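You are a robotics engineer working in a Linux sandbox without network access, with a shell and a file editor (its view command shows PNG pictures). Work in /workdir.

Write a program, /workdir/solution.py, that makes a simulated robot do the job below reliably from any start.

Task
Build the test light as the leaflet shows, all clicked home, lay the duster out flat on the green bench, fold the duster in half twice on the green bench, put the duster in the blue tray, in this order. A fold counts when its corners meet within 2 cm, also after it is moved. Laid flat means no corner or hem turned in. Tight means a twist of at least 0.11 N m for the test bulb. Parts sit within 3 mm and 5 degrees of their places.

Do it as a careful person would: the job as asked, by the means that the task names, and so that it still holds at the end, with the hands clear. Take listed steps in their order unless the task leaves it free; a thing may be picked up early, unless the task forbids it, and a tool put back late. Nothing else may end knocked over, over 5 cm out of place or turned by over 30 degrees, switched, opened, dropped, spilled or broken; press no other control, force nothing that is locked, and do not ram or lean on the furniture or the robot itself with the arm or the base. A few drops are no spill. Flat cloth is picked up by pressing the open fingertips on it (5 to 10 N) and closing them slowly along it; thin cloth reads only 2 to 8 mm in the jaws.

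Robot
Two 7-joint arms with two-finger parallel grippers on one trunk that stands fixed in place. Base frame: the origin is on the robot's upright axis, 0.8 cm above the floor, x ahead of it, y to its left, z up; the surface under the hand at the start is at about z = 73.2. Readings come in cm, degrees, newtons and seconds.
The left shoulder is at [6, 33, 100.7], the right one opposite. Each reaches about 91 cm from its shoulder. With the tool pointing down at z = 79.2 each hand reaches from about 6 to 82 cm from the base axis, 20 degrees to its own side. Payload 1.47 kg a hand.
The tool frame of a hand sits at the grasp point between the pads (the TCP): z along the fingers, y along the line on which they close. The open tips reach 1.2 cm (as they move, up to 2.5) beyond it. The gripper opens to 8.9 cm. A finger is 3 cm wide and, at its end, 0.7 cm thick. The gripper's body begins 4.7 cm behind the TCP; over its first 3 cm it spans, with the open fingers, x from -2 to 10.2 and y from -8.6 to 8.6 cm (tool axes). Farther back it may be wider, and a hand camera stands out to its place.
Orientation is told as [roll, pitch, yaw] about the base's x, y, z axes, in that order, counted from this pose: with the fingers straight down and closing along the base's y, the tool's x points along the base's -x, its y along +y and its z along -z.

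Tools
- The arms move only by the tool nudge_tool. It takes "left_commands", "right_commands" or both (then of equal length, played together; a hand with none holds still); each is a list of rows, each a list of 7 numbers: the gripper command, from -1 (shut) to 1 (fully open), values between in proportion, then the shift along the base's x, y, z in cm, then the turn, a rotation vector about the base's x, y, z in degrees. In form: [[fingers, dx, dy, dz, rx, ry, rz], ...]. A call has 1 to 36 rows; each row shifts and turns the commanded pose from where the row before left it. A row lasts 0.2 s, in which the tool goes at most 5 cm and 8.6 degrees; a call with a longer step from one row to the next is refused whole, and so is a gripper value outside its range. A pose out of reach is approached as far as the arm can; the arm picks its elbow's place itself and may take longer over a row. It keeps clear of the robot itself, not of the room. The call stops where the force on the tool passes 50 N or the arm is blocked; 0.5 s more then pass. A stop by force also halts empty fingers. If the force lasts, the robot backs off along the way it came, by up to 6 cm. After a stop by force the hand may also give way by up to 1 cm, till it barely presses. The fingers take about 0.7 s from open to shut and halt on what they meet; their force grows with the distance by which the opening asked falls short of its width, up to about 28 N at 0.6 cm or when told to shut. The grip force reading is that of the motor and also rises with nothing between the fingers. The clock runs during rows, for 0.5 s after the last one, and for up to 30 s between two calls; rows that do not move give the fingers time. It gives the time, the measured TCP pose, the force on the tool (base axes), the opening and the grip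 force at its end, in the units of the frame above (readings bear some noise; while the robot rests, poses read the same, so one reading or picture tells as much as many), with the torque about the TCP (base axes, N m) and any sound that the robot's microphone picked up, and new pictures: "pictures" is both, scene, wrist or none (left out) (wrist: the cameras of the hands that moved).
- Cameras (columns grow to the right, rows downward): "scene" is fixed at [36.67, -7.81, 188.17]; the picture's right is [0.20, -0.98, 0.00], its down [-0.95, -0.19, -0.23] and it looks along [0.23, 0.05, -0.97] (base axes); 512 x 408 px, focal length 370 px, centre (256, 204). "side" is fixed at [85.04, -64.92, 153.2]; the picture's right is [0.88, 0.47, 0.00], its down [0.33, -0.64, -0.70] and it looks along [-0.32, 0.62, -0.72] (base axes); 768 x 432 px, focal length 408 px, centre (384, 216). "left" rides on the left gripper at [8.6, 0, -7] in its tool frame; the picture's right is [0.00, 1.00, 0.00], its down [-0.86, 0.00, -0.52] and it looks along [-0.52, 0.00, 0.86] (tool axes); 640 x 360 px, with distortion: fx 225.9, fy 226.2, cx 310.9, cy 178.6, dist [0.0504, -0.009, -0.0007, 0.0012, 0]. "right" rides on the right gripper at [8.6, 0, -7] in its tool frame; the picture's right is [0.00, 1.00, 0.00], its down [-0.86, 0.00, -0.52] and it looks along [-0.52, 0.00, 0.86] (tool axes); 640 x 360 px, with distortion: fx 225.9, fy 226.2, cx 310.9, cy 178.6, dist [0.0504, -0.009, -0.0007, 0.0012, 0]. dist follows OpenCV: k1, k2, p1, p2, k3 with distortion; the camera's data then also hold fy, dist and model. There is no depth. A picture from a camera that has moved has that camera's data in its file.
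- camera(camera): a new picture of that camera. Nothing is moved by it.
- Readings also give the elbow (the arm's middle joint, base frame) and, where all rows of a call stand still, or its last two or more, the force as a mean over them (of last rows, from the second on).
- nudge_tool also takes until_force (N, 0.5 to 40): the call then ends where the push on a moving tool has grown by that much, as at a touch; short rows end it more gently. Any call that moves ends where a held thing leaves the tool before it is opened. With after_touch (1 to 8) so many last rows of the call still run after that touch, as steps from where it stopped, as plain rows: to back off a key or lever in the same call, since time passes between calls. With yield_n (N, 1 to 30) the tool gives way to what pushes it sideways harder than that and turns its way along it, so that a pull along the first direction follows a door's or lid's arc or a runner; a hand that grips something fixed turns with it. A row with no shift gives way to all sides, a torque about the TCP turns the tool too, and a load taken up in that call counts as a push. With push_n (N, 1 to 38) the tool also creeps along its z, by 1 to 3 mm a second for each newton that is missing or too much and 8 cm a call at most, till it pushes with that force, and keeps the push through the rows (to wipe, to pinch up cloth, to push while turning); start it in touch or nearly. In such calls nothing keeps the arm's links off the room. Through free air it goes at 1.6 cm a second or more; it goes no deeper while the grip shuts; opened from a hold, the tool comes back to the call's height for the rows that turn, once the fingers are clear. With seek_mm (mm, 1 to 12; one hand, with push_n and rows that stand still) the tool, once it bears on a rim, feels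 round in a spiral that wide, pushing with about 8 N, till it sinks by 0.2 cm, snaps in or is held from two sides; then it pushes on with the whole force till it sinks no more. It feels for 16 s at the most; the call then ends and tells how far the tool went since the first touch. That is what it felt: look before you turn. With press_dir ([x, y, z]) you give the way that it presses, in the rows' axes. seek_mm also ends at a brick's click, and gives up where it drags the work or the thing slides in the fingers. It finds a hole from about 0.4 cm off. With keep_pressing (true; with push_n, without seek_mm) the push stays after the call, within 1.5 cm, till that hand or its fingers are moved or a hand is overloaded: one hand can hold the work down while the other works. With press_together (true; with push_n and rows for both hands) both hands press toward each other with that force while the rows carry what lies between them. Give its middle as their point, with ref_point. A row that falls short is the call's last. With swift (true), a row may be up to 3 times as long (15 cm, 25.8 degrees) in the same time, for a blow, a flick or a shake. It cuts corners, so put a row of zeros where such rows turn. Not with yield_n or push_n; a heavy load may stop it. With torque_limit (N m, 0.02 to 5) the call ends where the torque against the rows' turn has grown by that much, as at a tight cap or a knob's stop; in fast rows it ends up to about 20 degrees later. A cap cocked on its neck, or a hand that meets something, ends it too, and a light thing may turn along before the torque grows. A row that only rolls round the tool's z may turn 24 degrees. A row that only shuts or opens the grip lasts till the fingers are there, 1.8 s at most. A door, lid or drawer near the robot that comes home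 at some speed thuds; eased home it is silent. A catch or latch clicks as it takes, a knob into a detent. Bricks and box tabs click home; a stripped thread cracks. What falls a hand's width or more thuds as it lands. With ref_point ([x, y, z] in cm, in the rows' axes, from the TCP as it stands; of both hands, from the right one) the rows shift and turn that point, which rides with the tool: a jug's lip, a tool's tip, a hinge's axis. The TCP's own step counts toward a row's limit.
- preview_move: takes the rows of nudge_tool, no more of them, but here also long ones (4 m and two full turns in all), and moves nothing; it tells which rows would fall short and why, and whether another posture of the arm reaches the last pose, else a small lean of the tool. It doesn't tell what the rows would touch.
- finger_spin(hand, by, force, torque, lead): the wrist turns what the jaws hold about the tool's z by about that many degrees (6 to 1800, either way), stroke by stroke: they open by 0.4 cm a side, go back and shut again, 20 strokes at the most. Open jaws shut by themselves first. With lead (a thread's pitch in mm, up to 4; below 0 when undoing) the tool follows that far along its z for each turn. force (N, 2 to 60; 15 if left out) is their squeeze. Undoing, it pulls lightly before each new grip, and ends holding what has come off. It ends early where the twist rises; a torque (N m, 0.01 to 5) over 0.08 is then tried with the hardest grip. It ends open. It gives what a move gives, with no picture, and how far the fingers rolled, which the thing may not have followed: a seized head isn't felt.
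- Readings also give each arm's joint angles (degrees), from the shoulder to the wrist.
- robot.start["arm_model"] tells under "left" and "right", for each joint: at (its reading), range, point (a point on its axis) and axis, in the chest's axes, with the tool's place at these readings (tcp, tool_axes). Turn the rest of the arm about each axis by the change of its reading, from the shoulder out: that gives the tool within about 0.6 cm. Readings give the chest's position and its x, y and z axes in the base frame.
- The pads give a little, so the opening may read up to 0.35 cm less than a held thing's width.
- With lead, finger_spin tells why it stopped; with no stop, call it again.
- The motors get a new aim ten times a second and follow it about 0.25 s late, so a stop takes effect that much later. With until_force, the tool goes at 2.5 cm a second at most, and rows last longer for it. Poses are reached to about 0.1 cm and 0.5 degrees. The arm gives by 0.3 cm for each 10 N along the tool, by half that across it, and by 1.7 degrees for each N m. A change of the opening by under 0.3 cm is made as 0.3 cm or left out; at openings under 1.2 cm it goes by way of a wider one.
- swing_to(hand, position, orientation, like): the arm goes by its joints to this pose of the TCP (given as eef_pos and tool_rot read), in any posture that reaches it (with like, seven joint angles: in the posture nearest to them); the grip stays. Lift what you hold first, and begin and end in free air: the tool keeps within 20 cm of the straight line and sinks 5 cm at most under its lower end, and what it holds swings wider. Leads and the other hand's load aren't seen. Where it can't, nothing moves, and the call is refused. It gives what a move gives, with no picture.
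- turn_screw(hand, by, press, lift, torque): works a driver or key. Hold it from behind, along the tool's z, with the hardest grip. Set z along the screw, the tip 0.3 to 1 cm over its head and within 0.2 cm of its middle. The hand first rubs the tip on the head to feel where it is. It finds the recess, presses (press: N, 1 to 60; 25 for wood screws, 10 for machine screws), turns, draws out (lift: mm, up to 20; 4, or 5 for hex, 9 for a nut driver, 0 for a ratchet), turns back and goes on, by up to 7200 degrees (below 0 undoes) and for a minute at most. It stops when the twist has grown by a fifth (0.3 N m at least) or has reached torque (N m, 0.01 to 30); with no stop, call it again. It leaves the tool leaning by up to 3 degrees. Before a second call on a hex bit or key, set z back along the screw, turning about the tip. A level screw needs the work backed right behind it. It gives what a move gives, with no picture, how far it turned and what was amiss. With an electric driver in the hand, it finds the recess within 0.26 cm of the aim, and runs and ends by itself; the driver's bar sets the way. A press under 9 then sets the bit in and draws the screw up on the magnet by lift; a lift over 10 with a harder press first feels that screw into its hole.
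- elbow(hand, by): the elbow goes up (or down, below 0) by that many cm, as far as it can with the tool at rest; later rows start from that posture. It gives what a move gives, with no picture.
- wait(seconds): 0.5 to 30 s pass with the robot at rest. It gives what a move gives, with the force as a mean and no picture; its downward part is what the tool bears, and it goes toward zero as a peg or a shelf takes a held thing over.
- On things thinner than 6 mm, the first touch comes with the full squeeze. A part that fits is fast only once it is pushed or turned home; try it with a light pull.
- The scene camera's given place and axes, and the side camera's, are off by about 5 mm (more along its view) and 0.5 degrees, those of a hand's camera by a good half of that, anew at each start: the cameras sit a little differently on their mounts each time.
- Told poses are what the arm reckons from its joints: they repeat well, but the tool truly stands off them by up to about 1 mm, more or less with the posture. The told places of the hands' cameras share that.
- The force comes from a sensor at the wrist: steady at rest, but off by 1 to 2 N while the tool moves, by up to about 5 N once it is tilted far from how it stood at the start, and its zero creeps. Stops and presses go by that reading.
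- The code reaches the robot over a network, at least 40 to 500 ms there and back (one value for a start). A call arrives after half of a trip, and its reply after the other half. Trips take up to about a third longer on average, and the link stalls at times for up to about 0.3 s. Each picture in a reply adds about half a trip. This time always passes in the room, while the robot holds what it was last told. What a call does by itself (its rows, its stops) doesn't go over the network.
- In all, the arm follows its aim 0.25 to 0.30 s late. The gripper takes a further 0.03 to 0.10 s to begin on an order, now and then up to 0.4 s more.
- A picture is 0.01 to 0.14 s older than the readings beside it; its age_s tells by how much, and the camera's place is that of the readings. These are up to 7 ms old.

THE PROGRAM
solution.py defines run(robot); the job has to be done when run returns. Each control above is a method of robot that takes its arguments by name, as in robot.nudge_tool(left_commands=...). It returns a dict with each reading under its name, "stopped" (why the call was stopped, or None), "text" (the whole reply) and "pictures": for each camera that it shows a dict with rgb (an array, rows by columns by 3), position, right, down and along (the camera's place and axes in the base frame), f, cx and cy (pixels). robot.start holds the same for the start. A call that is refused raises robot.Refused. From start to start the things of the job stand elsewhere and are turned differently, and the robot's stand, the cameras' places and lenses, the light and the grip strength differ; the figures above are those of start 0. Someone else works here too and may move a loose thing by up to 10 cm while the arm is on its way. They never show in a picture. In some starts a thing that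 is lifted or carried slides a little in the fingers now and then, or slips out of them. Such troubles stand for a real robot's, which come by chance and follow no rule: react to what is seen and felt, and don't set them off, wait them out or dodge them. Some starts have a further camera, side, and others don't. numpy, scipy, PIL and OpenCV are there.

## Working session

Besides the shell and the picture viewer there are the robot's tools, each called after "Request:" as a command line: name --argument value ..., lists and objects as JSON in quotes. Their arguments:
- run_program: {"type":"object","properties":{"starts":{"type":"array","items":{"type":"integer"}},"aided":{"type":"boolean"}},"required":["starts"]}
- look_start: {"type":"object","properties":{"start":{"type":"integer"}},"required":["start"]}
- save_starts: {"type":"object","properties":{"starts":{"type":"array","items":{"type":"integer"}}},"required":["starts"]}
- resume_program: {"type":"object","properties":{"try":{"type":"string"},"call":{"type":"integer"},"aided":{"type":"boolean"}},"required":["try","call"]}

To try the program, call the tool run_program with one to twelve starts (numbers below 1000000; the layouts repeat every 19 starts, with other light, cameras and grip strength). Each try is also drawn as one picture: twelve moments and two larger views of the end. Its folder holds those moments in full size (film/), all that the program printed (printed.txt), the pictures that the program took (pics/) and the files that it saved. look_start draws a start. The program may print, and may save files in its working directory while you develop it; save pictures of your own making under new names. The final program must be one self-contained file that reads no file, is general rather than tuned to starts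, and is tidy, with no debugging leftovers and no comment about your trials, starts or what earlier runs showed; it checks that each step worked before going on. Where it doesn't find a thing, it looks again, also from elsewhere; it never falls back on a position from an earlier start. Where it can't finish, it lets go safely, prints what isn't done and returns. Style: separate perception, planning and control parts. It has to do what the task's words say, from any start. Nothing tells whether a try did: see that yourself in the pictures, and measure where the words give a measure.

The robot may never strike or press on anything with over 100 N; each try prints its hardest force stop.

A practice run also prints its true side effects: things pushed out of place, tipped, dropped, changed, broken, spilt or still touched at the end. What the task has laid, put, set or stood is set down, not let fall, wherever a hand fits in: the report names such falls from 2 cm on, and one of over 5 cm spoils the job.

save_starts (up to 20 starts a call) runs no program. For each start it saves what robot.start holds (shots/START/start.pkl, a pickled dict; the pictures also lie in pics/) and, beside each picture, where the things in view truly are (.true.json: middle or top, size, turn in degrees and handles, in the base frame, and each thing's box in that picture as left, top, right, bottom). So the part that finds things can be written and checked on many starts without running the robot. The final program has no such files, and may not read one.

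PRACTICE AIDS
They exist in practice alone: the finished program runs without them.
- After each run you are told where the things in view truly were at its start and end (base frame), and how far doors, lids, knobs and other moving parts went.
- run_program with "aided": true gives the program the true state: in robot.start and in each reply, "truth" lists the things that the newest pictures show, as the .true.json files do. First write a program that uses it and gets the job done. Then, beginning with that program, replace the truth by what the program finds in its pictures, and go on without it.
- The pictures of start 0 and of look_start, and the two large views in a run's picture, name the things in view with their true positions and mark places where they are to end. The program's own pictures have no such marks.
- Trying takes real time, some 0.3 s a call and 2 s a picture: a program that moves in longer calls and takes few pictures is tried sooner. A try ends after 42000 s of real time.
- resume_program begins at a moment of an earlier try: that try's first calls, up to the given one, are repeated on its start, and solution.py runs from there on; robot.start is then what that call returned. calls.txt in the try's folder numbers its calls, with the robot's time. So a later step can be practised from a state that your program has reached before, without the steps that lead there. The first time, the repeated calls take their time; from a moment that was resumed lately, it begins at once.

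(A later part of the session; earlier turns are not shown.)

```bash
cd /workdir && sed -n 1,40p src/00_head.py && cat > /tmp/e.py <<'E'
import sys; sys.path.insert(0,'/workdir/dev')
from ed import *
block('70','        space = self.scene.space()\n        hand.travel(space, space.viewpoint','    def calibrate','''        space = self.scene.space()
        for roll in (roll, 0, 80, -80):
            with suppress(NoWay):
                hand.travel(space, space.viewpoint(hand, points, distance, direction, roll), FULL_OPENING)
                hand.rest()
                return hand.view()
        raise Mishap("there is no clear way for the hand's camera")

''')
sub('45','raise Mishap("there is no clear way for the hand")','raise NoWay("there is no clear way for the hand")')
sub('00','from dataclasses','from contextlib import suppress\nfrom dataclasses')
sub('00','class Refusal(','''class NoWay(Mishap):
    """No clear way leads to a pose."""


class Refusal(''')
block('60','        if self.asked == 0 and self.opening > 0.12:','    def camera_model','''        if self.asked == 0 and self.opening > 0.12:
            with suppress(Mishap):
                self.rest()
                self.touch(raised(self.pose, -self.pose[2, 3]), 0, doubt=0, step=0.5)
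            self.fingers(*[self.opening + 1.3] * 2)
        if self.pose[2, 3] < 13:
            with suppress(Mishap):
                self.move(raised(self.pose, 3), step=1)

''')
sub('55','def shifted_landing(self, carry, offsets):','def landing(self, carry, offsets):')
sub('80','self.planner.shifted_landing(','self.planner.landing(')
sub('80','''            team.glide(carry.taking[[5, 4, 3, 0]], np.take(Scoop.OPENINGS, [5, 4, 3, 0]), 0.8)
''','''            back = replace(carry, scoops=[replace(scoop, toe=0) for scoop in carry.scoops], hem=carry.start[:2], along=BACK, way_up=1)
            team.glide(self.planner.landing(back, np.zeros((2, 2)))[3:], Scoop.RELEASE[3:], 1.4)
''')
sub('00','from dataclasses import dataclass','from dataclasses import dataclass, replace')
sub('55','def first_fold(self, width):','def first_fold(self, width, overhang):')
sub('55','(self.edge - THIN_OVERHANG, y)','(self.edge - overhang, y)')
sub('80','first_fold(length(near[0] - near[1]))','first_fold(length(near[0] - near[1]), THIN_OVERHANG + (0, -0.25, 0.25)[self.misses % 3])')
sub('80','''                if not is_folded(duster, self.folds):
                    self.folds = []
                    self.spread(duster)
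''','''                while self.folds and not is_folded(duster, self.folds):
                    self.folds.pop()
                if not self.folds and not is_flat(duster, allowance=self.tugs > 11):
                    self.spread(duster)
''')
sub('30','''    if not folds:
        return is_flat(duster)
''','')
block('30','def is_flat(','def is_folded','''def is_flat(duster, allowance):
    """Whether the duster has its full size everywhere and four sharp corners. The allowance is for corners that curl."""
    if duster.area < 0.945 * DUSTER_SIDE ** 2:
        return False
    widths = np.diff([duster.spans(axis) for axis in duster.axes()])
    sharpness = [duster.sharpness[length(duster.points - corner) < 0.6].max() for corner in duster.corners().reshape(4, 2)]
    return widths.min() > 0.955 * DUSTER_SIDE and min(sharpness) > 0.33 - 0.05 * allowance


''')
sub('/workdir/dev/trace.py','int(is_folded(d,f.folds))','int(is_folded(d,f.folds) if n else is_flat(d,False))')
sub('/workdir/dev/fold1.py','first_fold(27.4)','first_fold(27.4,1.45)')
E
python /tmp/e.py; ./build.sh dev/trace.py dev/w1.py dev/w2.py; python -m pyflakes solution.py 2>/dev/null | head
```

```text
"""Build the test light, lay the duster flat, fold it twice and put it in the tray.

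Lengths are in cm and angles in degrees. Poses are 4x4 matrices. All planning is done in the
work frame: its origin lies on the bench top under the middle of the test light's board,
x points to the back of the bench, y to the left and z up.
"""
import itertools
import re
from dataclasses import dataclass
from functools import cached_property

import cv2
import numpy as np
from scipy import ndimage, optimize
from scipy.spatial import ConvexHull, cKDTree
from scipy.spatial.transform import Rotation

# ======================================================================================
# Geometry
# ======================================================================================

UP = np.array([0.0, 0.0, 1.0])
BACK = np.array([1.0, 0.0])
TOOL_DOWN = np.diag([-1.0, 1.0, -1.0])


class Failure(Exception):
    """A step of the job can't be finished."""


class Mishap(Exception):
    """One action went wrong; the step may look again and go on."""


class Refusal(Mishap):
    """The robot refused a call and moved nothing."""


def unit(v):
    v = np.asarray(v, float)
```

Request:
run_program --starts '[76,77,78,79,80,83,84,85,86,88,91,96]' --aided true

```text
start 76: the program ran to its end; ended at 1068 s after 627 calls; force stops 0; side effects: none; picture: runs/158_start76/film.png
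truly, at the start (base frame, cm): skirt ring middle [49.9, 7.2, 75.5], turned -20.0 degrees; bulb holder middle [47.7, -13.7, 76.6], turned -111.0 degrees; test bulb middle [46.7, -5.9, 76.5], turned -150.0 degrees; switch module middle [41.1, -17.2, 75.7], turned -87.0 degrees; fuse bridge middle [73.8, -14.7, 75.3], turned 166.0 degrees; pilot neon middle [56.5, 2.7, 75.3], turned -66.0 degrees; probe terminal middle [74.8, -7.2, 75.3], turned -104.0 degrees; duster middle [63.7, 20.2, 76.4], its own corners [[54.6, 23.7, 74.6], [59.8, 17.1, 74.7], [67.5, 6.4, 75.8], [69.7, 28.3, 74.6]], 32% lying open; green bench top [69.8, -27.5, 74.6], turned -94.0 degrees; blue tray top [60.3, 47.0, 75.0], turned -94.0 degrees; solder reel middle [55.4, -38.4, 78.9], turned -94.0 degrees; folded beige shorts middle [52.0, -40.7, 77.0], turned -93.0 degrees; folded beige shorts middle [50.0, -42.1, 75.3], turned -96.0 degrees; red tape middle [48.3, -46.4, 78.7], turned -94.0 degrees; blue tray middle [60.3, 47.0, 76.0], turned -94.0 degrees
truly, at the end (base frame, cm): skirt ring middle [59.1, -2.8, 79.5], turned 71.0 degrees; bulb holder middle [59.1, -2.9, 78.8], turned -22.0 degrees; test bulb middle [59.1, -2.9, 82.5], turned 95.0 degrees; switch module middle [58.7, -8.6, 77.9], turned -94.0 degrees; fuse bridge middle [60.3, -14.0, 77.9], turned 86.0 degrees; pilot neon middle [56.4, -11.9, 77.8], turned -72.0 degrees; probe terminal middle [56.2, -14.9, 77.9], turned -85.0 degrees; duster middle [61.2, 46.5, 75.4], its own corners [[53.8, 41.0, 75.3], [54.0, 42.0, 75.2], [53.5, 41.8, 75.0], [53.8, 41.4, 75.4]], 26% lying open; green bench top [69.8, -27.5, 74.6], turned -94.0 degrees; blue tray top [60.3, 47.0, 75.0], turned -94.0 degrees; red tape middle [48.3,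 -46.4, 78.7], turned -94.0 degrees; folded beige shorts middle [52.0, -40.7, 77.0], turned -93.0 degrees; solder reel middle [55.4, -38.4, 78.9], turned -94.0 degrees; folded beige shorts middle [50.0, -42.1, 75.3], turned -96.0 degrees; blue tray middle [60.3, 47.0, 76.0], turned -94.0 degrees; dish middle [73.4, -45.8, 75.7], turned -94.0 degrees

start 77: the program ran to its end; ended at 1162 s after 711 calls; force stops 0; side effects: none; picture: runs/158_start77/film.png
truly, at the start (base frame, cm): skirt ring middle [48.5, 15.6, 75.8], turned 155.0 degrees; bulb holder middle [55.8, -3.5, 76.9], turned 42.0 degrees; test bulb middle [80.1, 10.7, 76.8], turned -124.0 degrees; switch module middle [53.6, 4.5, 76.1], turned -50.0 degrees; fuse bridge middle [79.0, -8.7, 75.6], turned -92.0 degrees; pilot neon middle [67.8, 20.5, 75.6], turned 148.0 degrees; probe terminal middle [86.4, -6.2, 75.6], turned -98.0 degrees; duster middle [57.4, 40.2, 76.5], its own corners [[49.4, 44.3, 75.0], [53.4, 37.1, 75.0], [59.9, 35.4, 78.5], [65.5, 47.8, 75.2]], 31% lying open; green bench top [77.6, -9.8, 74.9], turned -86.0 degrees; blue tray top [57.6, 62.5, 75.3], turned -86.0 degrees; red tape middle [59.1, -31.6, 79.1], turned -86.0 degrees; grey shorts middle [70.0, -66.9, 78.3], its own corners (two of the hem, then the upper outer ends) [[65.4, -66.1, 75.1], [67.2, -79.0, 75.1], [77.6, -78.2, 75.5], [79.1, -63.2, 75.2]], the middle of its top edge [72.5, -74.3, 75.1], 18% lying open; blue tray middle [57.6, 62.5, 76.3], turned -86.0 degrees
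truly, at the end (base frame, cm): skirt ring middle [63.5, 13.0, 79.8], turned -132.0 degrees; bulb holder middle [63.5, 13.0, 79.1], turned 115.0 degrees; test bulb middle [63.5, 13.0, 82.9], turned 93.0 degrees; switch module middle [63.9, 7.3, 78.3], turned -86.0 degrees; fuse bridge middle [66.3, 2.2, 78.2], turned -86.0 degrees; pilot neon middle [62.2, 3.7, 78.2], turned 130.0 degrees; probe terminal middle [62.4, 0.7, 78.2], turned -49.0 degrees; duster middle [51.1, 33.3, 75.1], its own corners [[63.9, 41.2, 75.0], [63.7, 41.3, 75.0], [37.3, 39.0, 74.4], [37.4, 38.0, 73.9]], 49% lying open; green bench top [77.6, -9.8, 74.9], turned -86.0 degrees; blue tray top [57.6, 62.5, 75.3], turned -86.0 degrees; red tape middle [59.1, -31.6, 79.1], turned -86.0 degrees; folded beige shorts middle [61.9, -25.5, 77.3], turned -85.0 degrees; folded beige shorts middle [60.2, -27.1, 75.7], turned -87.0 degrees; solder reel middle [65.0, -22.7, 79.3], turned -86.0 degrees; blue tray middle [57.6, 62.5, 76.3], turned -86.0 degrees
The test bulb: it has moved; looking again.

start 78: the program ran to its end; ended at 1375 s after 720 calls; force stops 0; side effects: none; picture: runs/158_start78/film.png
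truly, at the start (base frame, cm): skirt ring middle [35.4, -9.9, 74.1], turned -144.0 degrees; bulb holder middle [39.5, 15.2, 75.2], turned -82.0 degrees; test bulb middle [35.4, 6.1, 75.1], turned 133.0 degrees; switch module middle [51.9, 8.6, 74.4], turned 60.0 degrees; fuse bridge middle [46.0, 11.0, 73.9], turned 31.0 degrees; pilot neon middle [69.4, -6.5, 73.9], turned -53.0 degrees; probe terminal middle [60.6, 12.5, 73.9], turned 27.0 degrees; duster middle [56.8, 24.1, 74.9], its own corners [[51.5, 32.8, 73.3], [51.4, 22.5, 73.3], [57.4, 18.9, 76.8], [66.0, 29.5, 73.3]], 30% lying open; green bench top [62.1, -21.7, 73.2], turned -93.0 degrees; blue tray top [50.8, 52.5, 73.6], turned -93.0 degrees; solder reel middle [48.0, -33.0, 77.5], turned -93.0 degrees; blue tray middle [50.8, 52.5, 74.6], turned -93.0 degrees; folded beige shorts middle [44.6, -35.4, 75.6], turned -92.0 degrees; folded beige shorts middle [42.7, -36.8, 74.0], turned -94.0 degrees; red tape middle [41.1, -41.1, 77.4], turned -93.0 degrees
truly, at the end (base frame, cm): skirt ring middle [50.8, 2.6, 78.1], turned -52.0 degrees; bulb holder middle [50.8, 2.6, 77.4], turned 10.0 degrees; test bulb middle [50.8, 2.6, 81.2], turned -140.0 degrees; switch module middle [50.5, -3.1, 76.6], turned -93.0 degrees; fuse bridge middle [52.3, -8.5, 76.5], turned -93.0 degrees; pilot neon middle [48.4, -6.5, 76.5], turned -104.0 degrees; probe terminal middle [48.2, -9.5, 76.5], turned -106.0 degrees; duster middle [51.6, 51.8, 73.9], its own corners [[43.9, 47.7, 73.8], [44.0, 46.0, 73.7], [43.9, 46.4, 73.8], [44.2, 47.4, 73.7]], 26% lying open; green bench top [62.1, -21.7, 73.2], turned -93.0 degrees; blue tray top [50.8, 52.5, 73.6], turned -93.0 degrees; red tape middle [41.1, -41.1, 77.4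], turned -93.0 degrees; solder reel middle [48.0, -33.0, 77.5], turned -93.0 degrees; folded beige shorts middle [44.6, -35.4, 75.6], turned -92.0 degrees; folded beige shorts middle [42.7, -36.8, 74.0], turned -94.0 degrees; blue tray middle [50.8, 52.5, 74.6], turned -93.0 degrees; dish middle [66.2, -39.9, 74.3], turned -93.0 degrees
The test bulb: swing_to was refused: it found no way there; nothing moved; looking again.

start 79: the program ran to its end; ended at 1209 s after 761 calls; force stops 0; side effects: none; picture: runs/158_start79/film.png
truly, at the start (base frame, cm): skirt ring middle [58.5, -18.8, 74.9], turned 69.0 degrees; bulb holder middle [63.5, 11.7, 76.0], turned -37.0 degrees; test bulb middle [75.1, 2.7, 75.8], turned 40.0 degrees; switch module middle [65.4, -0.2, 75.1], turned 173.0 degrees; fuse bridge middle [55.7, -10.9, 74.7], turned -163.0 degrees; pilot neon middle [52.4, -5.1, 74.7], turned -121.0 degrees; probe terminal middle [82.8, -27.7, 74.7], turned 73.0 degrees; duster middle [67.5, 21.6, 75.9], its own corners [[64.5, 31.3, 74.0], [61.4, 21.5, 74.1], [67.2, 20.0, 77.2], [77.1, 22.6, 74.2]], 27% lying open; green bench top [80.2, -28.3, 74.0], turned -97.0 degrees; blue tray top [74.3, 46.5, 74.4], turned -97.0 degrees
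truly, at the end (base frame, cm): skirt ring middle [70.7, -3.2, 78.9], turned -127.0 degrees; bulb holder middle [70.7, -3.2, 78.2], turned -98.0 degrees; test bulb middle [70.7, -3.2, 81.9], turned -170.0 degrees; switch module middle [70.0, -8.9, 77.3], turned -97.0 degrees; fuse bridge middle [71.4, -14.4, 77.3], turned -97.0 degrees; pilot neon middle [67.6, -12.1, 77.2], turned -45.0 degrees; probe terminal middle [67.2, -15.1, 77.3], turned 64.0 degrees; duster middle [75.5, 45.8, 74.7], its own corners [[67.4, 40.2, 74.5], [68.1, 41.7, 74.5], [67.9, 41.7, 74.4], [67.8, 40.7, 74.7]], 26% lying open; green bench top [80.2, -28.3, 74.0], turned -97.0 degrees; blue tray top [74.3, 46.5, 74.4], turned -97.0 degrees; red tape middle [57.8, -46.2, 78.1], turned -97.0 degrees; folded beige shorts middle [61.8, -40.7, 76.4], turned -96.0 degrees; folded beige shorts middle [59.8, -41.9, 74.7], turned -98.0 degrees; solder reel middle [65.3, -38.5, 78.3], turned -97.0 degrees; blue tray middle [74.3, 46.5, 75.4], turned -97.0 degrees
The pilot neon: stopped (right hand): the held thing left the tool; the commanded pose is now the measured one; looking again.

start 80: the program ran to its end; ended at 1101 s after 649 calls; force stops 0; side effects: none; picture: runs/158_start80/film.png
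truly, at the start (base frame, cm): skirt ring middle [35.9, -24.2, 74.9], turned 78.0 degrees; bulb holder middle [42.2, 2.9, 76.0], turned -35.0 degrees; test bulb middle [66.7, 3.6, 75.9], turned 118.0 degrees; switch module middle [43.8, -22.6, 75.2], turned 171.0 degrees; fuse bridge middle [38.2, -12.1, 74.7], turned -1.0 degrees; pilot neon middle [37.5, -6.5, 74.7], turned 15.0 degrees; probe terminal middle [57.4, -13.9, 74.7], turned 80.0 degrees; duster middle [56.2, 17.5, 75.8], its own corners [[49.1, 25.4, 74.2], [50.8, 15.9, 74.2], [56.4, 13.4, 77.5], [62.1, 22.8, 74.1]], 27% lying open; green bench top [63.7, -33.4, 74.0], turned -93.0 degrees; blue tray top [51.9, 40.6, 74.4], turned -93.0 degrees; solder reel middle [49.6, -44.8, 78.3], turned -93.0 degrees; folded beige shorts middle [46.3, -47.3, 76.4], turned -91.0 degrees; folded beige shorts middle [44.3, -48.7, 74.8], turned -94.0 degrees; red tape middle [42.8, -53.0, 78.2], turned -93.0 degrees; blue tray middle [51.9, 40.6, 75.4], turned -93.0 degrees
truly, at the end (base frame, cm): skirt ring middle [52.2, -9.2, 78.9], turned -149.0 degrees; bulb holder middle [52.2, -9.2, 78.2], turned 54.0 degrees; test bulb middle [52.2, -9.2, 82.0], turned 126.0 degrees; switch module middle [52.0, -14.9, 77.4], turned 87.0 degrees; fuse bridge middle [53.7, -20.3, 77.3], turned 87.0 degrees; pilot neon middle [49.8, -18.3, 77.3], turned -104.0 degrees; probe terminal middle [49.7, -21.3, 77.3], turned 158.0 degrees; duster middle [41.4, 9.9, 74.0], its own corners [[29.7, 17.2, 71.5], [29.3, 16.8, 72.0], [55.2, 15.9, 74.2], [54.9, 16.0, 74.1]], 49% lying open; green bench top [63.7, -33.4, 74.0], turned -93.0 degrees; blue tray top [51.9, 40.6, 74.4], turned -93.0 degrees; red tape middle [42.8, -53.0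, 78.2], turned -93.0 degrees; folded beige shorts middle [46.3, -47.3, 76.4], turned -91.0 degrees; solder reel middle [49.6, -44.8, 78.3], turned -93.0 degrees; folded beige shorts middle [44.3, -48.7, 74.8], turned -94.0 degrees; dish middle [67.9, -51.7, 75.1], turned -93.0 degrees; blue tray middle [51.9, 40.6, 75.4], turned -93.0 degrees
The probe terminal: it isn't in the fingers; looking again.

start 83: the program ran to its end; ended at 115 s after 70 calls; force stops 0; side effects: none; picture: runs/158_start83/film.png
truly, at the start (base frame, cm): skirt ring middle [47.0, 3.4, 75.1], turned 119.0 degrees; bulb holder middle [46.3, -4.8, 76.2], turned 66.0 degrees; test bulb middle [66.3, 1.5, 76.1], turned -125.0 degrees; switch module middle [52.9, -5.7, 75.3], turned 42.0 degrees; fuse bridge middle [78.1, -13.1, 74.9], turned 59.0 degrees; pilot neon middle [70.1, -20.6, 74.9], turned -152.0 degrees; probe terminal middle [70.7, -11.9, 74.9], turned -110.0 degrees; duster middle [55.4, 21.6, 76.1], its own corners [[44.8, 24.7, 74.3], [52.3, 17.6, 74.3], [59.9, 9.3, 75.4], [58.6, 29.7, 74.3]], 32% lying open; green bench top [77.3, -24.1, 74.2], turned -79.0 degrees; blue tray top [48.9, 45.3, 74.6], turned -79.0 degrees; red tape middle [61.4, -48.0, 78.3], turned -79.0 degrees; folded beige shorts middle [63.5, -41.6, 76.6], turned -78.0 degrees; folded beige shorts middle [61.9, -43.4, 74.9], turned -81.0 degrees; solder reel middle [66.2, -38.4, 78.5], turned -79.0 degrees; grey shorts middle [76.3, -81.7, 77.5], its own corners (two of the hem, then the upper outer ends) [[71.7, -81.5, 74.3], [74.9, -94.2, 74.3], [85.2, -92.1, 74.7], [84.9, -77.0, 74.4]], the middle of its top edge [79.7, -88.8, 74.3], 18% lying open
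truly, at the end (base frame, cm): skirt ring middle [47.0, 3.4, 75.1], turned 119.0 degrees; bulb holder middle [46.3, -4.8, 76.2], turned 66.0 degrees; test bulb middle [66.3, 1.5, 76.1], turned -125.0 degrees; switch module middle [52.9, -5.7, 75.3], turned 42.0 degrees; fuse bridge middle [78.1, -13.1, 74.9], turned 59.0 degrees; pilot neon middle [70.1, -20.6, 74.9], turned -152.0 degrees; probe terminal middle [70.7, -11.9, 74.9], turned -110.0 degrees; duster middle [55.4, 21.6, 76.1], its own corners [[44.8, 24.7, 74.3], [52.3, 17.6, 74.3], [59.9, 9.3, 75.4], [58.6, 29.7, 74.3]], 32% lying open; green bench top [77.3, -24.1, 74.2], turned -79.0 degrees; blue tray top [48.9, 45.3, 74.6], turned -79.0 degrees; blue tray middle [48.9, 45.3, 75.6], turned -79.0 degrees; red tape middle [61.4, -48.0, 78.3], turned -79.0 degrees; folded beige shorts middle [63.5, -41.6, 76.6], turned -78.0 degrees; folded beige shorts middle [61.9, -43.4, 74.9], turned -81.0 degrees; solder reel middle [66.2, -38.4, 78.5], turned -79.0 degrees
Finding the board with the right hand: the board's seats aren't seen clearly
Finding the board with the right hand: the board's seats aren't seen clearly
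Finding the board with the right hand: the board's seats aren't seen clearly
Stopped because the board can't be measured. Not done: fit the bulb holder; fit the skirt ring; fit the test bulb; fit the switch; fit the fuse bridge; fit the probe terminal; fit the pilot neon; lay the duster flat, fold it twice and put it in the tray.

start 84: the program ran to its end; ended at 1370 s after 672 calls; force stops 0; side effects: none; picture: runs/158_start84/film.png
truly, at the start (base frame, cm): skirt ring middle [42.4, 8.3, 75.6], turned 146.0 degrees; bulb holder middle [40.4, -16.6, 76.7], turned 95.0 degrees; test bulb middle [59.8, -1.3, 76.6], turned 77.0 degrees; switch module middle [43.1, -6.5, 75.9], turned -167.0 degrees; fuse bridge middle [72.6, -8.3, 75.4], turned -174.0 degrees; pilot neon middle [74.3, -25.4, 75.4], turned -142.0 degrees; probe terminal middle [64.0, 7.9, 75.4], turned -40.0 degrees; duster middle [51.1, 13.9, 76.6], its own corners [[43.7, 21.1, 74.8], [48.2, 12.1, 74.9], [53.3, 9.7, 77.8], [55.9, 21.2, 74.8]], 29% lying open; green bench top [66.9, -23.2, 74.7], turned -88.0 degrees; blue tray top [48.8, 49.6, 75.1], turned -88.0 degrees; solder reel middle [53.9, -35.7, 79.0], turned -88.0 degrees; blue tray middle [48.8, 49.6, 76.1], turned -88.0 degrees; folded beige shorts middle [50.7, -38.4, 77.1], turned -86.0 degrees; folded beige shorts middle [48.9, -40.0, 75.5], turned -89.0 degrees; red tape middle [47.7, -44.5, 78.9], turned -88.0 degrees
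truly, at the end (base frame, cm): skirt ring middle [53.4, -0.1, 79.6], turned -128.0 degrees; bulb holder middle [53.4, -0.1, 78.9], turned -177.0 degrees; test bulb middle [53.4, -0.1, 82.6], turned 127.0 degrees; switch module middle [53.6, -5.7, 78.1], turned -88.0 degrees; fuse bridge middle [55.8, -10.9, 78.0], turned 92.0 degrees; pilot neon middle [51.8, -9.3, 78.0], turned -6.0 degrees; probe terminal middle [51.9, -12.3, 78.0], turned 33.0 degrees; duster middle [49.5, 49.1, 75.4], its own corners [[42.9, 42.1, 75.2], [41.7, 44.5, 75.3], [42.6, 43.9, 75.2], [42.8, 43.1, 75.6]], 27% lying open; green bench top [66.9, -23.2, 74.7], turned -88.0 degrees; blue tray top [48.8, 49.6, 75.1], turned -88.0 degrees; red tape middle [47.7, -44.5, 78.9], turned -88.0 degrees; blue tray middle [48.8, 49.6, 76.1], turned -88.0 degrees; folded beige shorts middle [50.7, -38.4, 77.1], turned -86.0 degrees; solder reel middle [53.9, -35.7, 79.0], turned -88.0 degrees; folded beige shorts middle [48.9, -40.0, 75.5], turned -89.0 degrees; dish middle [72.6, -41.0, 75.8], turned -88.0 degrees

start 85: the program ran to its end; ended at 1173 s after 637 calls; force stops 0; side effects: none; picture: runs/158_start85/film.png
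truly, at the start (base frame, cm): skirt ring middle [46.0, -1.6, 74.5], turned -144.0 degrees; bulb holder middle [36.9, -9.4, 75.6], turned 153.0 degrees; test bulb middle [67.5, -9.0, 75.5], turned -64.0 degrees; switch module middle [44.0, 12.4, 74.7], turned -145.0 degrees; fuse bridge middle [73.1, -0.4, 74.3], turned 132.0 degrees; pilot neon middle [60.5, -20.3, 74.3], turned 128.0 degrees; probe terminal middle [68.5, -22.6, 74.3], turned 56.0 degrees; duster middle [60.7, 22.8, 75.5], its own corners [[53.8, 29.5, 74.4], [56.8, 21.3, 73.9], [60.6, 17.7, 77.1], [65.5, 29.3, 73.7]], 26% lying open; green bench top [63.3, -26.4, 73.6], turned -104.0 degrees; blue tray top [66.3, 48.5, 74.0], turned -104.0 degrees; solder reel middle [47.3, -34.9, 77.9], turned -104.0 degrees; folded beige shorts middle [43.5, -36.6, 76.0], turned -103.0 degrees; red tape middle [39.0, -41.6, 77.8], turned -104.0 degrees; folded beige shorts middle [41.4, -37.6, 74.4], turned -105.0 degrees
truly, at the end (base frame, cm): skirt ring middle [56.8, -0.5, 78.5], turned -53.0 degrees; bulb holder middle [56.8, -0.5, 77.8], turned -115.0 degrees; test bulb middle [56.8, -0.5, 81.5], turned 139.0 degrees; switch module middle [55.5, -6.0, 77.0], turned 76.0 degrees; fuse bridge middle [56.1, -11.6, 76.9], turned -104.0 degrees; pilot neon middle [52.7, -8.9, 76.9], turned -108.0 degrees; probe terminal middle [52.0, -11.8, 76.9], turned -132.0 degrees; duster middle [67.1, 47.7, 74.5], its own corners [[58.6, 43.1, 74.1], [59.0, 44.6, 74.2], [58.8, 44.5, 74.1], [59.2, 43.9, 74.6]], 26% lying open; green bench top [63.3, -26.4, 73.6], turned -104.0 degrees; blue tray top [66.3, 48.5, 74.0], turned -104.0 degrees; red tape middle [39.0, -41.6, 77.8], turned -104.0 degrees; solder reel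 middle [47.3, -34.9, 77.9], turned -104.0 degrees; folded beige shorts middle [43.5, -36.6, 76.0], turned -103.0 degrees; folded beige shorts middle [41.4, -37.6, 74.4], turned -105.0 degrees; dish middle [63.9, -45.1, 74.7], turned -104.0 degrees; blue tray middle [66.3, 48.5, 75.0], turned -104.0 degrees
The duster: its hem wasn't caught well; looking again.

start 86: the program ran to its end; ended at 1038 s after 522 calls; force stops 0; side effects: none; picture: runs/158_start86/film.png
truly, at the start (base frame, cm): skirt ring middle [42.9, -14.4, 75.1], turned -165.0 degrees; bulb holder middle [73.3, -5.7, 76.2], turned 55.0 degrees; test bulb middle [46.6, 0.5, 76.1], turned 160.0 degrees; switch module middle [69.5, -13.2, 75.3], turned 115.0 degrees; fuse bridge middle [62.4, 3.1, 74.9], turned 36.0 degrees; pilot neon middle [49.5, -9.0, 74.9], turned 156.0 degrees; probe terminal middle [60.5, -23.7, 74.9], turned 92.0 degrees; duster middle [54.9, 20.9, 75.9], its own corners [[49.1, 29.4, 74.2], [50.1, 19.6, 74.3], [55.7, 14.1, 76.5], [60.2, 25.5, 74.2]], 30% lying open; green bench top [65.2, -29.4, 74.2], turned -98.0 degrees; blue tray top [61.2, 45.5, 74.6], turned -98.0 degrees; solder reel middle [50.1, -39.3, 78.5], turned -98.0 degrees; folded beige shorts middle [46.5, -41.3, 76.6], turned -97.0 degrees; folded beige shorts middle [44.5, -42.5, 74.9], turned -100.0 degrees; red tape middle [42.4, -46.7, 78.3], turned -98.0 degrees; dish middle [67.5, -47.9, 75.3], turned -98.0 degrees; leaflet middle [89.4, -8.0, 87.4], turned -93.0 degrees
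truly, at the end (base frame, cm): skirt ring middle [56.3, -4.1, 79.1], turned -78.0 degrees; bulb holder middle [56.3, -4.1, 78.4], turned 142.0 degrees; test bulb middle [56.3, -4.1, 82.1], turned 103.0 degrees; switch module middle [55.5, -9.7, 77.5], turned -98.0 degrees; fuse bridge middle [67.6, 0.1, 74.9], turned 31.0 degrees; pilot neon middle [49.5, -9.0, 74.9], turned 156.0 degrees; probe terminal middle [60.5, -23.7, 74.9], turned 92.0 degrees; duster middle [54.9, 20.9, 75.9], its own corners [[49.1, 29.4, 74.2], [50.1, 19.6, 74.3], [55.7, 14.1, 76.5], [60.2, 25.5, 74.2]], 30% lying open; green bench top [65.2, -29.4, 74.2], turned -98.0 degrees; blue tray top [61.2, 45.5, 74.6], turned -98.0 degrees; blue tray middle [61.2, 45.5, 75.6], turned -98.0 degrees; leaflet middle [89.4, -8.0, 87.4], turned -93.0 degrees; solder reel middle [50.1, -39.3, 78.5], turned -98.0 degrees; folded beige shorts middle [46.5, -41.3, 76.6], turned -97.0 degrees; folded beige shorts middle [44.5, -42.5, 74.9], turned -100.0 degrees
The fuse bridge: it has moved; looking again.
The fuse bridge: there is no way to take it; looking again.
The fuse bridge: there is no way to take it; looking again.
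The fuse bridge: there is no way to take it; looking again.
The fuse bridge: there is no way to take it; looking again.
The fuse bridge: there is no way to take it; looking again.
The fuse bridge: there is no way to take it; looking again.
The fuse bridge: there is no way to take it; looking again.
The fuse bridge: there is no way to take it; looking again.
The fuse bridge: there is no way to take it; looking again.

start 88: the program ran to its end; ended at 1126 s after 665 calls; force stops 0; side effects: none; picture: runs/158_start88/film.png
truly, at the start (base frame, cm): skirt ring middle [38.7, -24.3, 75.1], turned -28.0 degrees; bulb holder middle [60.7, -13.9, 76.2], turned -117.0 degrees; test bulb middle [69.2, -13.1, 76.1], turned 78.0 degrees; switch module middle [48.0, -17.3, 75.3], turned -175.0 degrees; fuse bridge middle [55.5, 4.9, 74.9], turned 29.0 degrees; pilot neon middle [69.2, -2.9, 74.9], turned -84.0 degrees; probe terminal middle [38.8, -2.8, 74.9], turned 172.0 degrees; duster middle [53.1, 16.5, 75.8], its own corners [[43.3, 20.3, 74.3], [48.2, 11.2, 74.3], [52.7, 5.4, 74.3], [59.4, 22.8, 74.3]], 35% lying open; green bench top [69.0, -25.7, 74.2], turned -79.0 degrees; blue tray top [40.4, 43.6, 74.6], turned -79.0 degrees; solder reel middle [58.0, -40.0, 78.5], turned -79.0 degrees; folded beige shorts middle [55.2, -43.2, 76.6], turned -78.0 degrees; blue tray middle [40.4, 43.6, 75.6], turned -79.0 degrees; folded beige shorts middle [53.7, -45.0, 74.9], turned -81.0 degrees; red tape middle [53.2, -49.6, 78.4], turned -79.0 degrees
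truly, at the end (base frame, cm): skirt ring middle [52.2, -4.7, 79.1], turned 65.0 degrees; bulb holder middle [52.2, -4.7, 78.4], turned -24.0 degrees; test bulb middle [52.2, -4.7, 82.1], turned 111.0 degrees; switch module middle [53.3, -10.4, 77.5], turned -78.0 degrees; fuse bridge middle [56.2, -15.2, 77.5], turned -80.0 degrees; pilot neon middle [52.0, -14.2, 77.4], turned -108.0 degrees; probe terminal middle [52.5, -17.1, 77.5], turned -176.0 degrees; duster middle [39.4, 43.2, 75.0], its own corners [[47.8, 38.6, 74.6], [47.4, 39.9, 74.8], [47.9, 39.5, 74.7], [47.3, 38.4, 74.8]], 26% lying open; green bench top [69.0, -25.7, 74.2], turned -79.0 degrees; blue tray top [40.4, 43.6, 74.6], turned -79.0 degrees; red tape middle [53.2, -49.6, 78.4], turned -79.0 degrees; blue tray middle [40.4, 43.6, 75.6], turned -79.0 degrees; folded beige shorts middle [55.2, -43.2, 76.6], turned -78.0 degrees; solder reel middle [58.0, -40.0, 78.5], turned -79.0 degrees; folded beige shorts middle [53.7, -45.0, 74.9], turned -81.0 degrees; dish middle [77.3, -42.4, 75.3], turned -79.0 degrees

start 91: the program ran to its end; ended at 1146 s after 628 calls; force stops 0; side effects: none; picture: runs/158_start91/film.png
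truly, at the start (base frame, cm): skirt ring middle [40.3, -15.8, 74.1], turned 154.0 degrees; bulb holder middle [47.6, -14.9, 75.2], turned 41.0 degrees; test bulb middle [71.5, -17.4, 75.1], turned -80.0 degrees; switch module middle [42.3, 3.6, 74.4], turned 33.0 degrees; fuse bridge middle [72.3, 3.3, 73.9], turned 74.0 degrees; pilot neon middle [53.0, -0.2, 73.9], turned -151.0 degrees; probe terminal middle [78.1, 6.5, 73.9], turned 135.0 degrees; duster middle [60.0, 13.0, 75.3], its own corners [[52.0, 18.4, 73.3], [55.0, 9.6, 73.3], [57.7, 8.0, 78.1], [62.5, 18.9, 73.3]], 23% lying open; green bench top [68.7, -27.0, 73.2], turned -97.0 degrees; blue tray top [62.6, 47.8, 73.6], turned -97.0 degrees; solder reel middle [53.9, -37.3, 77.5], turned -97.0 degrees; folded beige shorts middle [50.4, -39.4, 75.6], turned -96.0 degrees; folded beige shorts middle [48.3, -40.7, 74.0], turned -98.0 degrees; red tape middle [46.5, -44.9, 77.4], turned -97.0 degrees
truly, at the end (base frame, cm): skirt ring middle [59.2, -1.9, 78.1], turned -116.0 degrees; bulb holder middle [59.2, -2.0, 77.4], turned 130.0 degrees; test bulb middle [59.2, -2.0, 81.1], turned 94.0 degrees; switch module middle [58.5, -7.6, 76.6], turned -97.0 degrees; fuse bridge middle [59.8, -13.1, 76.5], turned 83.0 degrees; pilot neon middle [56.1, -10.8, 76.5], turned -90.0 degrees; probe terminal middle [55.7, -13.8, 76.5], turned -175.0 degrees; duster middle [63.4, 47.0, 73.9], its own corners [[55.4, 41.8, 73.9], [55.8, 42.4, 73.8], [55.5, 42.3, 73.7], [55.8, 42.4, 74.3]], 26% lying open; green bench top [68.7, -27.0, 73.2], turned -97.0 degrees; blue tray top [62.6, 47.8, 73.6], turned -97.0 degrees; red tape middle [46.5, -44.9, 77.4], turned -97.0 degrees; folded beige shorts middle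 [50.4, -39.4, 75.6], turned -96.0 degrees; solder reel middle [53.9, -37.3, 77.5], turned -97.0 degrees; folded beige shorts middle [48.3, -40.7, 74.0], turned -98.0 degrees; blue tray middle [62.6, 47.8, 74.6], turned -97.0 degrees; dish middle [71.6, -45.4, 74.3], turned -97.0 degrees

start 96: the program ran to its end; ended at 1524 s after 731 calls; force stops 1, the hardest at 50 N; side effects: none; picture: runs/158_start96/film.png
truly, at the start (base frame, cm): skirt ring middle [29.2, 4.3, 74.3], turned 155.0 degrees; bulb holder middle [36.5, -14.9, 75.4], turned 42.0 degrees; test bulb middle [60.8, -0.6, 75.2], turned -124.0 degrees; switch module middle [34.4, -6.9, 74.5], turned -50.0 degrees; fuse bridge middle [59.7, -20.1, 74.1], turned -92.0 degrees; pilot neon middle [48.5, 9.2, 74.1], turned 148.0 degrees; probe terminal middle [67.1, -17.6, 74.1], turned -98.0 degrees; duster middle [38.2, 28.9, 75.0], its own corners [[30.1, 32.9, 73.4], [34.1, 25.7, 73.5], [40.7, 24.1, 76.9], [46.3, 36.4, 73.6]], 31% lying open; green bench top [58.4, -21.1, 73.4], turned -86.0 degrees; blue tray top [38.3, 51.1, 73.8], turned -86.0 degrees; solder reel middle [45.8, -34.1, 77.7], turned -86.0 degrees; folded beige shorts middle [42.7, -36.8, 75.8], turned -85.0 degrees; folded beige shorts middle [40.9, -38.5, 74.1], turned -87.0 degrees; red tape middle [39.9, -43.0, 77.5], turned -86.0 degrees; leaflet middle [77.3, 10.6, 86.6], turned -91.0 degrees; blue tray middle [38.3, 51.1, 74.8], turned -86.0 degrees
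truly, at the end (base frame, cm): skirt ring middle [44.3, 1.5, 78.3], turned -135.0 degrees; bulb holder middle [44.3, 1.6, 77.6], turned 112.0 degrees; test bulb middle [44.3, 1.6, 81.3], turned 88.0 degrees; switch module middle [44.7, -4.1, 76.7], turned 94.0 degrees; fuse bridge middle [47.0, -9.2, 76.7], turned -86.0 degrees; pilot neon middle [42.9, -7.7, 76.6], turned -101.0 degrees; probe terminal middle [43.1, -10.7, 76.7], turned -88.0 degrees; duster middle [39.3, 50.2, 74.4], its own corners [[44.5, 43.1, 73.8], [43.6, 49.6, 73.9], [45.2, 43.2, 74.1], [44.2, 43.0, 74.9]], 25% lying open; green bench top [58.4, -21.1, 73.4], turned -86.0 degrees; blue tray top [38.3, 51.1, 73.8], turned -86.0 degrees; red tape middle [39.9, -43.0, 77.5], turned -86.0 degrees; solder reel middle [45.8, -34.1, 77.7], turned -86.0 degrees; blue tray middle [38.3, 51.1, 74.8], turned -86.0 degrees; folded beige shorts middle [42.7, -36.8, 75.8], turned -85.0 degrees; folded beige shorts middle [40.9, -38.5, 74.1], turned -87.0 degrees; dish middle [64.6, -38.7, 74.5], turned -86.0 degrees
The fuse bridge: swing_to was refused: it found no way there; nothing moved; looking again.
The fuse bridge: swing_to was refused: it found no way there; nothing moved; looking again.
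```

```bash
cd /workdir && ./dg.sh 158
```

```text
76(0) 7p t791 5f0: [0.15 0.15] f1=1.14 f1=1.08 [0.21] f2=1.12 f2=1.08 [0.33] f2=1.02 

77(1) 7p t941 7f0: [0.15 0.15] f1=1.14 f1=1.21 f1=1.12! {EXC Done() [('run', 2449), ('run', 2289), ('do_job', 2281), ('finish',} 

78(2) 7p t1016 7f0: [0.17 0.17] f1=0.60 f1=0.47 [0.2] f2=1.97 f2=1.96 [0.31] f2=1.71 

79(3) 7p t983 3f0: [0.16 0.16] f1=0.80 f1=0.97 [0.21] f2=1.75 f2=1.89 [0.32] f2=1.66 

80(4) 7p t838 7f0: [0.17 0.17] f1=0.44 f1=0.68 f1=0.67 f1=0.75! {EXC Done() [('run', 2449), ('run', 2289), ('do_job', 2281), ('finish',} 

83(7) 0p  0f0: 
84(8) 7p t1053 5f0: [0.15 0.15] f1=0.99 f1=0.78 [0.21] f2=2.59 f2=2.57 [0.32] f2=2.69 

85(9) 7p t838 5f0: [0.17 0.17] f1=1.04 f1=1.02 [1.08] {#570 its hem wasn't caught well} f1=1.04 f1=1.06 [0.19] f2=1.44 [0.31] f2=1.56 

86(10) 4p t532 0f0: 
88(12) 7p t837 6f0: [0.16 0.12] f1=1.67 f1=1.35 [0.2] f2=1.28 f2=1.24 [0.32] f2=1.50 

91(15) 7p t851 5f0: [0.17 0.17] f1=0.37 [0.2] f2=0.99 f2=1.18 [0.31] f2=0.82 

96(1) 7p t1192 5f0: [0.16 0.2] f1=6.86 f1=6.71 [0.2] f2=6.67 f2=6.58 [0.32] f2=6.70 
```

```bash
cd /workdir && cat dev/res.py; python dev/res.py 2 158 141; python dev/res.py 1 158; for s in 77 80; do grep " look .*f1" runs/158_start$s/log.txt | cut -c6-200 | sed "s/  */ /g; s/[][,'()]//g"; done
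```

```text
import sys,glob,re,numpy as np,ast
np.set_printoptions(precision=1,suppress=True,linewidth=200,sign=' ')
for d in sorted(sum((glob.glob('runs/%s_*'%a) for a in sys.argv[2:]),[])):
    plan=None; n=0
    for l in open(d+'/log.txt'):
        if '  plan ' in l and ' w' in l and ' c' in l and 'grip' not in l: plan=l.split('plan ')[1].strip()
        if ' look ' in l and plan and '[[' in l:
            f=int(l.split()[4][1]); C=np.array(ast.literal_eval(l[l.index('[['):l.index(']]')+2])).T; sp=re.findall(r'\[([^\[\]]*)\]',l)[1:3]
            if f==int(sys.argv[1]) and f>n:
                if f==1:
                    o=[]
                    for s in (1,-1):
                        P=C[np.sign(C[:,1])==s]; P=P[np.argsort(P[:,2])]; o.append((P[-1]-P[0])[:2])
                    print(d[5:].replace('_start',' '),plan.ljust(46),l.split()[5],*o,sp)
                else:
                    P=C[np.argsort(C[:,2])]; print(d[5:].replace('_start',' '),plan.ljust(30),l.split()[5],*(P[1:,:2]-P[0,:2]),P[:,2],sp)
            n=f; plan=None
141 57 l-0:0/25:10>30 w180 c2         0.73 [ 0.7  0.2] [ 0.3  0.1] [ 0.   0.2] [-0.   0.1  0.2  0.3] ['14.4 13.6', '13.  13.9']
141 60 l-0:0/25:10>30 w179 c1         1.04 [-0.1 -0.3] [-0.3 -0.8] [-0.4 -0.9] [-0.   0.1  0.2  0.3] ['13.9 13.7', '13.8 14. ']
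141 62 r+0:0/25:10>24 w180 c1         0.92 [ 0.2  0.2] [ 0.1 -0.5] [-0.2 -0.6] [ 0.   0.1  0.1  0.3] ['13.6 14. ', '13.8 13.6']
141 66 l+-10:0/20:10>24 w180 c5       3.26 [-0.2  1.3] [-3.  -0.3] [-2.9  1.1] [-0.1 -0.1 -0.1  0. ] ['14.8 14.9', '13.5 13.8']
141 70 l-0:0/25:10>30 w180 c1         0.91 [ 0.   0.4] [ 0.2  0.9] [ 0.   0.3] [ 0.   0.   0.1  0.6] ['14.1 13.7', '13.8 13.6']
141 71 l-0:0/25:10>24 w179 c1         1.34 [-0.1 -0.8] [-0.2 -1.3] [ 0.3 -1. ] [ 0.   0.   0.1  0.3] ['13.5 13.9', '14.  13.6']
141 72 l-10:0/20:10>24 w-179 c5       5.70 [ 5.3  0. ] [ 5.1  0.1] [-0.4 -0.2] [-0.   0.4  0.4  0.4] ['13.4 13.6', '13.2 13.6']
141 73 l-10:0/20:-12>30 w180 c10      1.04 [-0.1 -0.4] [-0.2  0.2] [-0.9  0.2] [-0.   0.1  0.2  0.3] ['14.  13.9', '13.5 13.4']
141 75 l-0:0/25:10>24 w-180 c3        5.91 [ 5.8  0.4] [-0.1 -0.4] [ 5.1 -0.5] [-0.1  0.1  0.1  0.3] ['14.  13.5', '13.5 13.9']
158 76 l-0:0/25:10>24 w180 c2         1.12 [-0.2 -0.5] [ 0.2  0.5] [-0.4 -0.1] [ 0.   0.1  0.1  0.4] ['13.8 13.8', '13.6 13.8']
158 78 l-0:0/25:10>30 w-178 c2        1.97 [-0.3  0.3] [-0.2  1.7] [-0.6  1.9] [ 0.1  0.1  0.1  0.2] ['14.  14.1', '13.8 14. ']
158 79 l-10:0/20:10>18 w180 c12       1.75 [-0.4 -1.5] [ 0.1  0.1] [ 0.4 -0.9] [-0.   0.1  0.1  0.3] ['13.8 13.5', '14.  13.9']
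158 84 l-0:0/25:10>30 w-180 c1        2.59 [-1.   2.3] [-0.6  1.7] [-0.1  1. ] [ 0.2  0.2  0.2  0.6] ['14.2 13.6', '14.4 13.9']
158 85 l-10:0/20:10>24 w180 c5        1.44 [ 0.5  1.4] [ 0.6  1.2] [ 0.8  1. ] [ 0.1  0.1  0.1  0.5] ['13.9 13.5', '14.2 13.8']
158 88 l-0:0/25:10>30 w179 c0         1.28 [-0.2  0.6] [ 0.6 -0.4] [ 0.4  0.5] [-0.1  0.   0.   0.1] ['13.5 14.2', '13.8 13.9']
158 91 l-10:0/20:10>24 w180 c5        0.99 [ 0.2  0.3] [-0.4 -0.5] [-0.2  0.1] [ 0.   0.1  0.2  0.4] ['13.8 13.6', '13.6 13.9']
158 96 r+0:0/25:10>24 w-177 c2        6.67 [ 0.4 -0.5] [ 6.2  2.5] [ 0.5 -0.3] [ 0.   0.1  0.2  0.6] ['14.  13.1', '13.8 14. ']
158 76 l+-10:0/20:10>18 r+0:0/25:10>30 w0 c9          1.14 [ 0.1 -0.4] [ 0.4  0.7] ['13.3 13.3', '27.1 27.7']
158 77 l+-10:0/20:10>18 r+0:0/25:10>30 w0 c9          1.14 [-0.1 -0.1] [-1.   0.2] ['13.3 13.5', '27.  27.4']
158 78 l+-10:0/20:0>30 r+0:0/25:10>18 w-180 c12       0.60 [ 0.2 -0.1] [-0.4  0.2] ['13.2 13.4', '27.  27.9']
158 79 l+-10:0/20:10>24 r+0:0/25:10>30 w0 c7          0.80 [ 0.8  0. ] [ 0.1  0.2] ['13.3 13.3', '26.9 27.9']
158 80 l+-10:0/20:10>30 r+0:0/25:10>30 w-180 c8       0.44 [ 0.2  0.3] [ 0.3  0.3] ['13.4 13.5', '27.2 28.1']
158 84 l+-10:0/20:0>30 r+0:0/25:10>30 w0 c15          0.99 [ 0.2 -0.5] [ 0.6 -0.7] ['13.4 13.6', '27.6 27.9']
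158 85 l+0:0/25:10>18 r+0:0/25:10>30 w0 c5            1.04 [ 1.1  0. ] [-0.3  0.3] ['13.3 13.5', '27.3 27.7']
158 88 l-10:0/20:-12>30 r-24:0/15:10>30 w-180 c18     1.67 [ 0.8 -0.8] [-0.7  0.2] ['13.2 13.6', '27.1 27.4']
158 91 l+-10:0/20:10>18 r+0:0/25:10>30 w0 c9          0.37 [-0.1  0.2] [ 0.2  0.3] ['13.4 13.4', '27.2 27.7']
158 96 l-24:0/15:-12>30 r-24:0/15:0>30 w-180 c64      6.86 [-0.3 -0.8] [ 6.6  2. ] ['13.4 12.9', '26.6 27.9']
look 77 #693 f1 1.14 v113 1 a0.98 -6.6 27.4 13.3 13.5 27. 27.4 -7.1 -7.2 -7.1 -6.1 13.4 13.3 -13.4 -13.6 -0.2 -0.2 0.3 -0.2
look 77 #702 f1 1.21 v114 1 a0.97 -10.2 28.  13.2 13.3 26.8 27.5 -7.1 -7.2 -6.9 -5.8 13.2 13.0 -13.8 -13.9 -0.2 -0.2 -0.3 -0.8 oh1.4/1.5
look 77 #711 f1 1.12 v115 0 a0.98 -10.6 26.  13.4 6.3 25.9 28.3 -7.2 -7.3 -7.3 -6.3 13.1 13.0 -13.5 -13.5 -0.2 -0.2 -0.8 -1.3 oh1.2/1.8
look 80 #613 f1 0.44 v98 1 a1.00 -13.2 29.3 13.4 13.5 27.2 28.1 -6.6 -6.3 -6.5 -6.7 -13.5 -13.2 13.7 13.4 0.4 0.5 0.5 0.4
look 80 #622 f1 0.44 v99 1 a1.00 -9.5 23.9 13.4 13.3 27.1 28.3 -6.7 -6.5 -6.7 -6.9 -14.0 -13.7 13.0 12.8 0.4 0.5 0.5 0.4 oh0.8/0.7
look 80 #631 f1 0.68 v100 1 a0.99 -10.3 23.8 13.5 13.4 26.9 28.2 -6.6 -6.3 -6.8 -6.9 -14.1 -14.0 12.8 12.6 -0.5 0.1 0.5 0.4 oh1.5/1.7
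look 80 #640 f1 0.67 v101 1 a0.97 -10.4 23.8 13.5 13.  26.3 28.  -6.7 -6.4 -6.7 -6.9 -14.2 -14.2 12.5 12.3 -1.1 -0.5 0.5 0.4 oh1.1/2.0
look 80 #649 f1 0.75 v102 0 a0.90 -10.1 23.9 13.5 13.4 24.8 25.3 -6.7 -6.3 -6.8 -6.9 -13.9 -14.2 11.7 11.4 -2.2 -1.7 0.5 0.4 oh0.0/1.4
```

```bash
cd /workdir && cat > dev/res2.py <<'E'
import sys,glob,re,numpy as np,ast
np.set_printoptions(precision=1,suppress=True,linewidth=200,sign=' ',floatmode='fixed')
for d in sorted(sum((glob.glob('runs/%s_*'%a) for a in sys.argv[1:]),[])):
    B=None
    for l in open(d+'/log.txt'):
        if '  plan ' in l and 'grip' not in l: plan=l.split('plan ')[1].split()[0]
        if ' scoop ' in l: sc=l.split(' z')[-1].strip()
        if ' hem #' in l and 'true' in l:
            X=[np.array(ast.literal_eval(x)) for x in re.findall(r'\[\[.*?\]\]',l)]; he='hem%+.1f err%+.1f'%(X[0][:,0].mean(),X[0][:,0].mean()-X[1][:,0].mean()) if len(X)>1 else ''
        if ' look ' in l and '[[' in l:
            f=int(l.split()[4][1]); C=np.array(ast.literal_eval(l[l.index('[['):l.index(']]')+2])).T
            if f==1: B=C; oh=l.split()[-1]
            elif B is not None:
                s=np.sign(C[:,1].mean()); top=s*B[:,1]<0; m=C[~top].mean(0)
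                print(d[5:].replace('_start',' '),plan.ljust(17),l.split()[5],'over',s*(C[top,1]-m[1]),'low',abs(C[~top,1]-m[1])[:1],'side',C[top,0]-m[0],'z',C[top,2],oh,'scoop',sc,he); B=None
E
python dev/res2.py 141 158
```

```text
141 57 l-0:0/25:10>30    0.73 over [-0.0 -0.1] low [ 0.1] side [-0.0 -0.3] z [ 0.2  0.3] oh1.7/0.5 scoop 2.2 2.0 hem+0.5 err+0.1
141 60 l-0:0/25:10>30    1.04 over [ 0.7  0.8] low [ 0.2] side [-0.2 -0.3] z [ 0.2  0.3] oh1.4/1.4 scoop 2.8 2.7 hem+0.0 err+0.3
141 62 r+0:0/25:10>24    0.92 over [ 0.5 -0.3] low [ 0.2] side [ 0.1 -0.2] z [ 0.1  0.3] oh1.6/0.8 scoop 2.2 1.7 hem+0.3 err+0.1
141 66 l+-10:0/20:10>24  3.26 over [ 1.5  1.2] low [ 0.2] side [ 1.3 -1.4] z [-0.1  0.0] oh1.4/1.3 scoop 3.5 2.3 hem-1.5 err+0.1
141 70 l-0:0/25:10>30    0.91 over [ 0.7  0.4] low [ 0.2] side [-0.1 -0.1] z [ 0.0  0.6] oh1.6/1.3 scoop 3.0 2.3 hem+0.1 err+0.5
141 71 l-0:0/25:10>24    1.34 over [ 1.0  0.0] low [ 0.2] side [ 0.2  0.5] z [ 0.0  0.3] oh1.5/1.1 scoop 2.8 2.3 hem+0.1 err+0.1
141 72 l-10:0/20:10>24   5.70 over [ 0.1 -0.2] low [ 0.0] side [ 2.4 -3.1] z [ 0.4  0.4] oh1.4/1.1 scoop 3.4 2.0 1.7 hem-0.1 err+0.8
141 73 l-10:0/20:-12>30  1.04 over [-0.4 -0.4] low [ 0.2] side [-0.8 -0.1] z [ 0.3  0.2] oh0.9/0.6 scoop 2.7 2.5 hem+0.7 err+0.6
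141 75 l-0:0/25:10>24    5.91 over [ 0.7  0.6] low [ 0.2] side [ 2.2 -3.0] z [ 0.3  0.1] oh1.3/1.0 scoop 2.7 2.3 1.9 hem-0.7 err+0.4
158 76 l-0:0/25:10>24    1.12 over [ 0.8  0.3] low [ 0.2] side [-0.3 -0.5] z [ 0.1  0.4] oh1.7/1.1 scoop 2.0 1.8 hem-0.7 err+0.2
158 78 l-0:0/25:10>30    1.97 over [ 1.8  1.5] low [ 0.1] side [ 0.4  0.1] z [ 0.1  0.1] oh1.6/1.5 scoop 2.7 2.7 hem+0.7 err+0.1
158 79 l-10:0/20:10>18   1.75 over [ 1.5  1.0] low [ 0.0] side [-0.5  0.3] z [ 0.1  0.3] oh1.6/1.5 scoop 2.6 2.6 hem-1.1 err+0.1
158 84 l-0:0/25:10>30    2.59 over [ 2.0  1.0] low [ 0.3] side [ 0.8  0.7] z [ 0.2  0.6] oh1.9/1.3 scoop 3.6 2.3 hem+0.2 err+0.3
158 85 l-10:0/20:10>24   1.44 over [ 1.3  0.3] low [ 0.1] side [-0.5  0.2] z [ 0.1  0.5] oh1.6/1.7 scoop 3.3 2.8 hem-0.3 err+0.2
158 88 l-0:0/25:10>30    1.28 over [ 0.8  0.7] low [ 0.2] side [-0.5  0.1] z [ 0.0  0.1] oh1.8/1.4 scoop 2.9 2.8 hem+0.1 err+0.2
158 91 l-10:0/20:10>24   0.99 over [ 0.7  0.1] low [ 0.1] side [-0.5 -0.3] z [ 0.2  0.4] oh1.6/1.1 scoop 2.5 1.9 hem+0.1 err+0.1
158 96 r+0:0/25:10>24    6.67 over [ 1.8  1.5] low [ 1.2] side [-2.7 -2.6] z [ 0.1  0.6] oh2.0/0.9 scoop 2.6 2.4 hem-0.6 err+1.1
```

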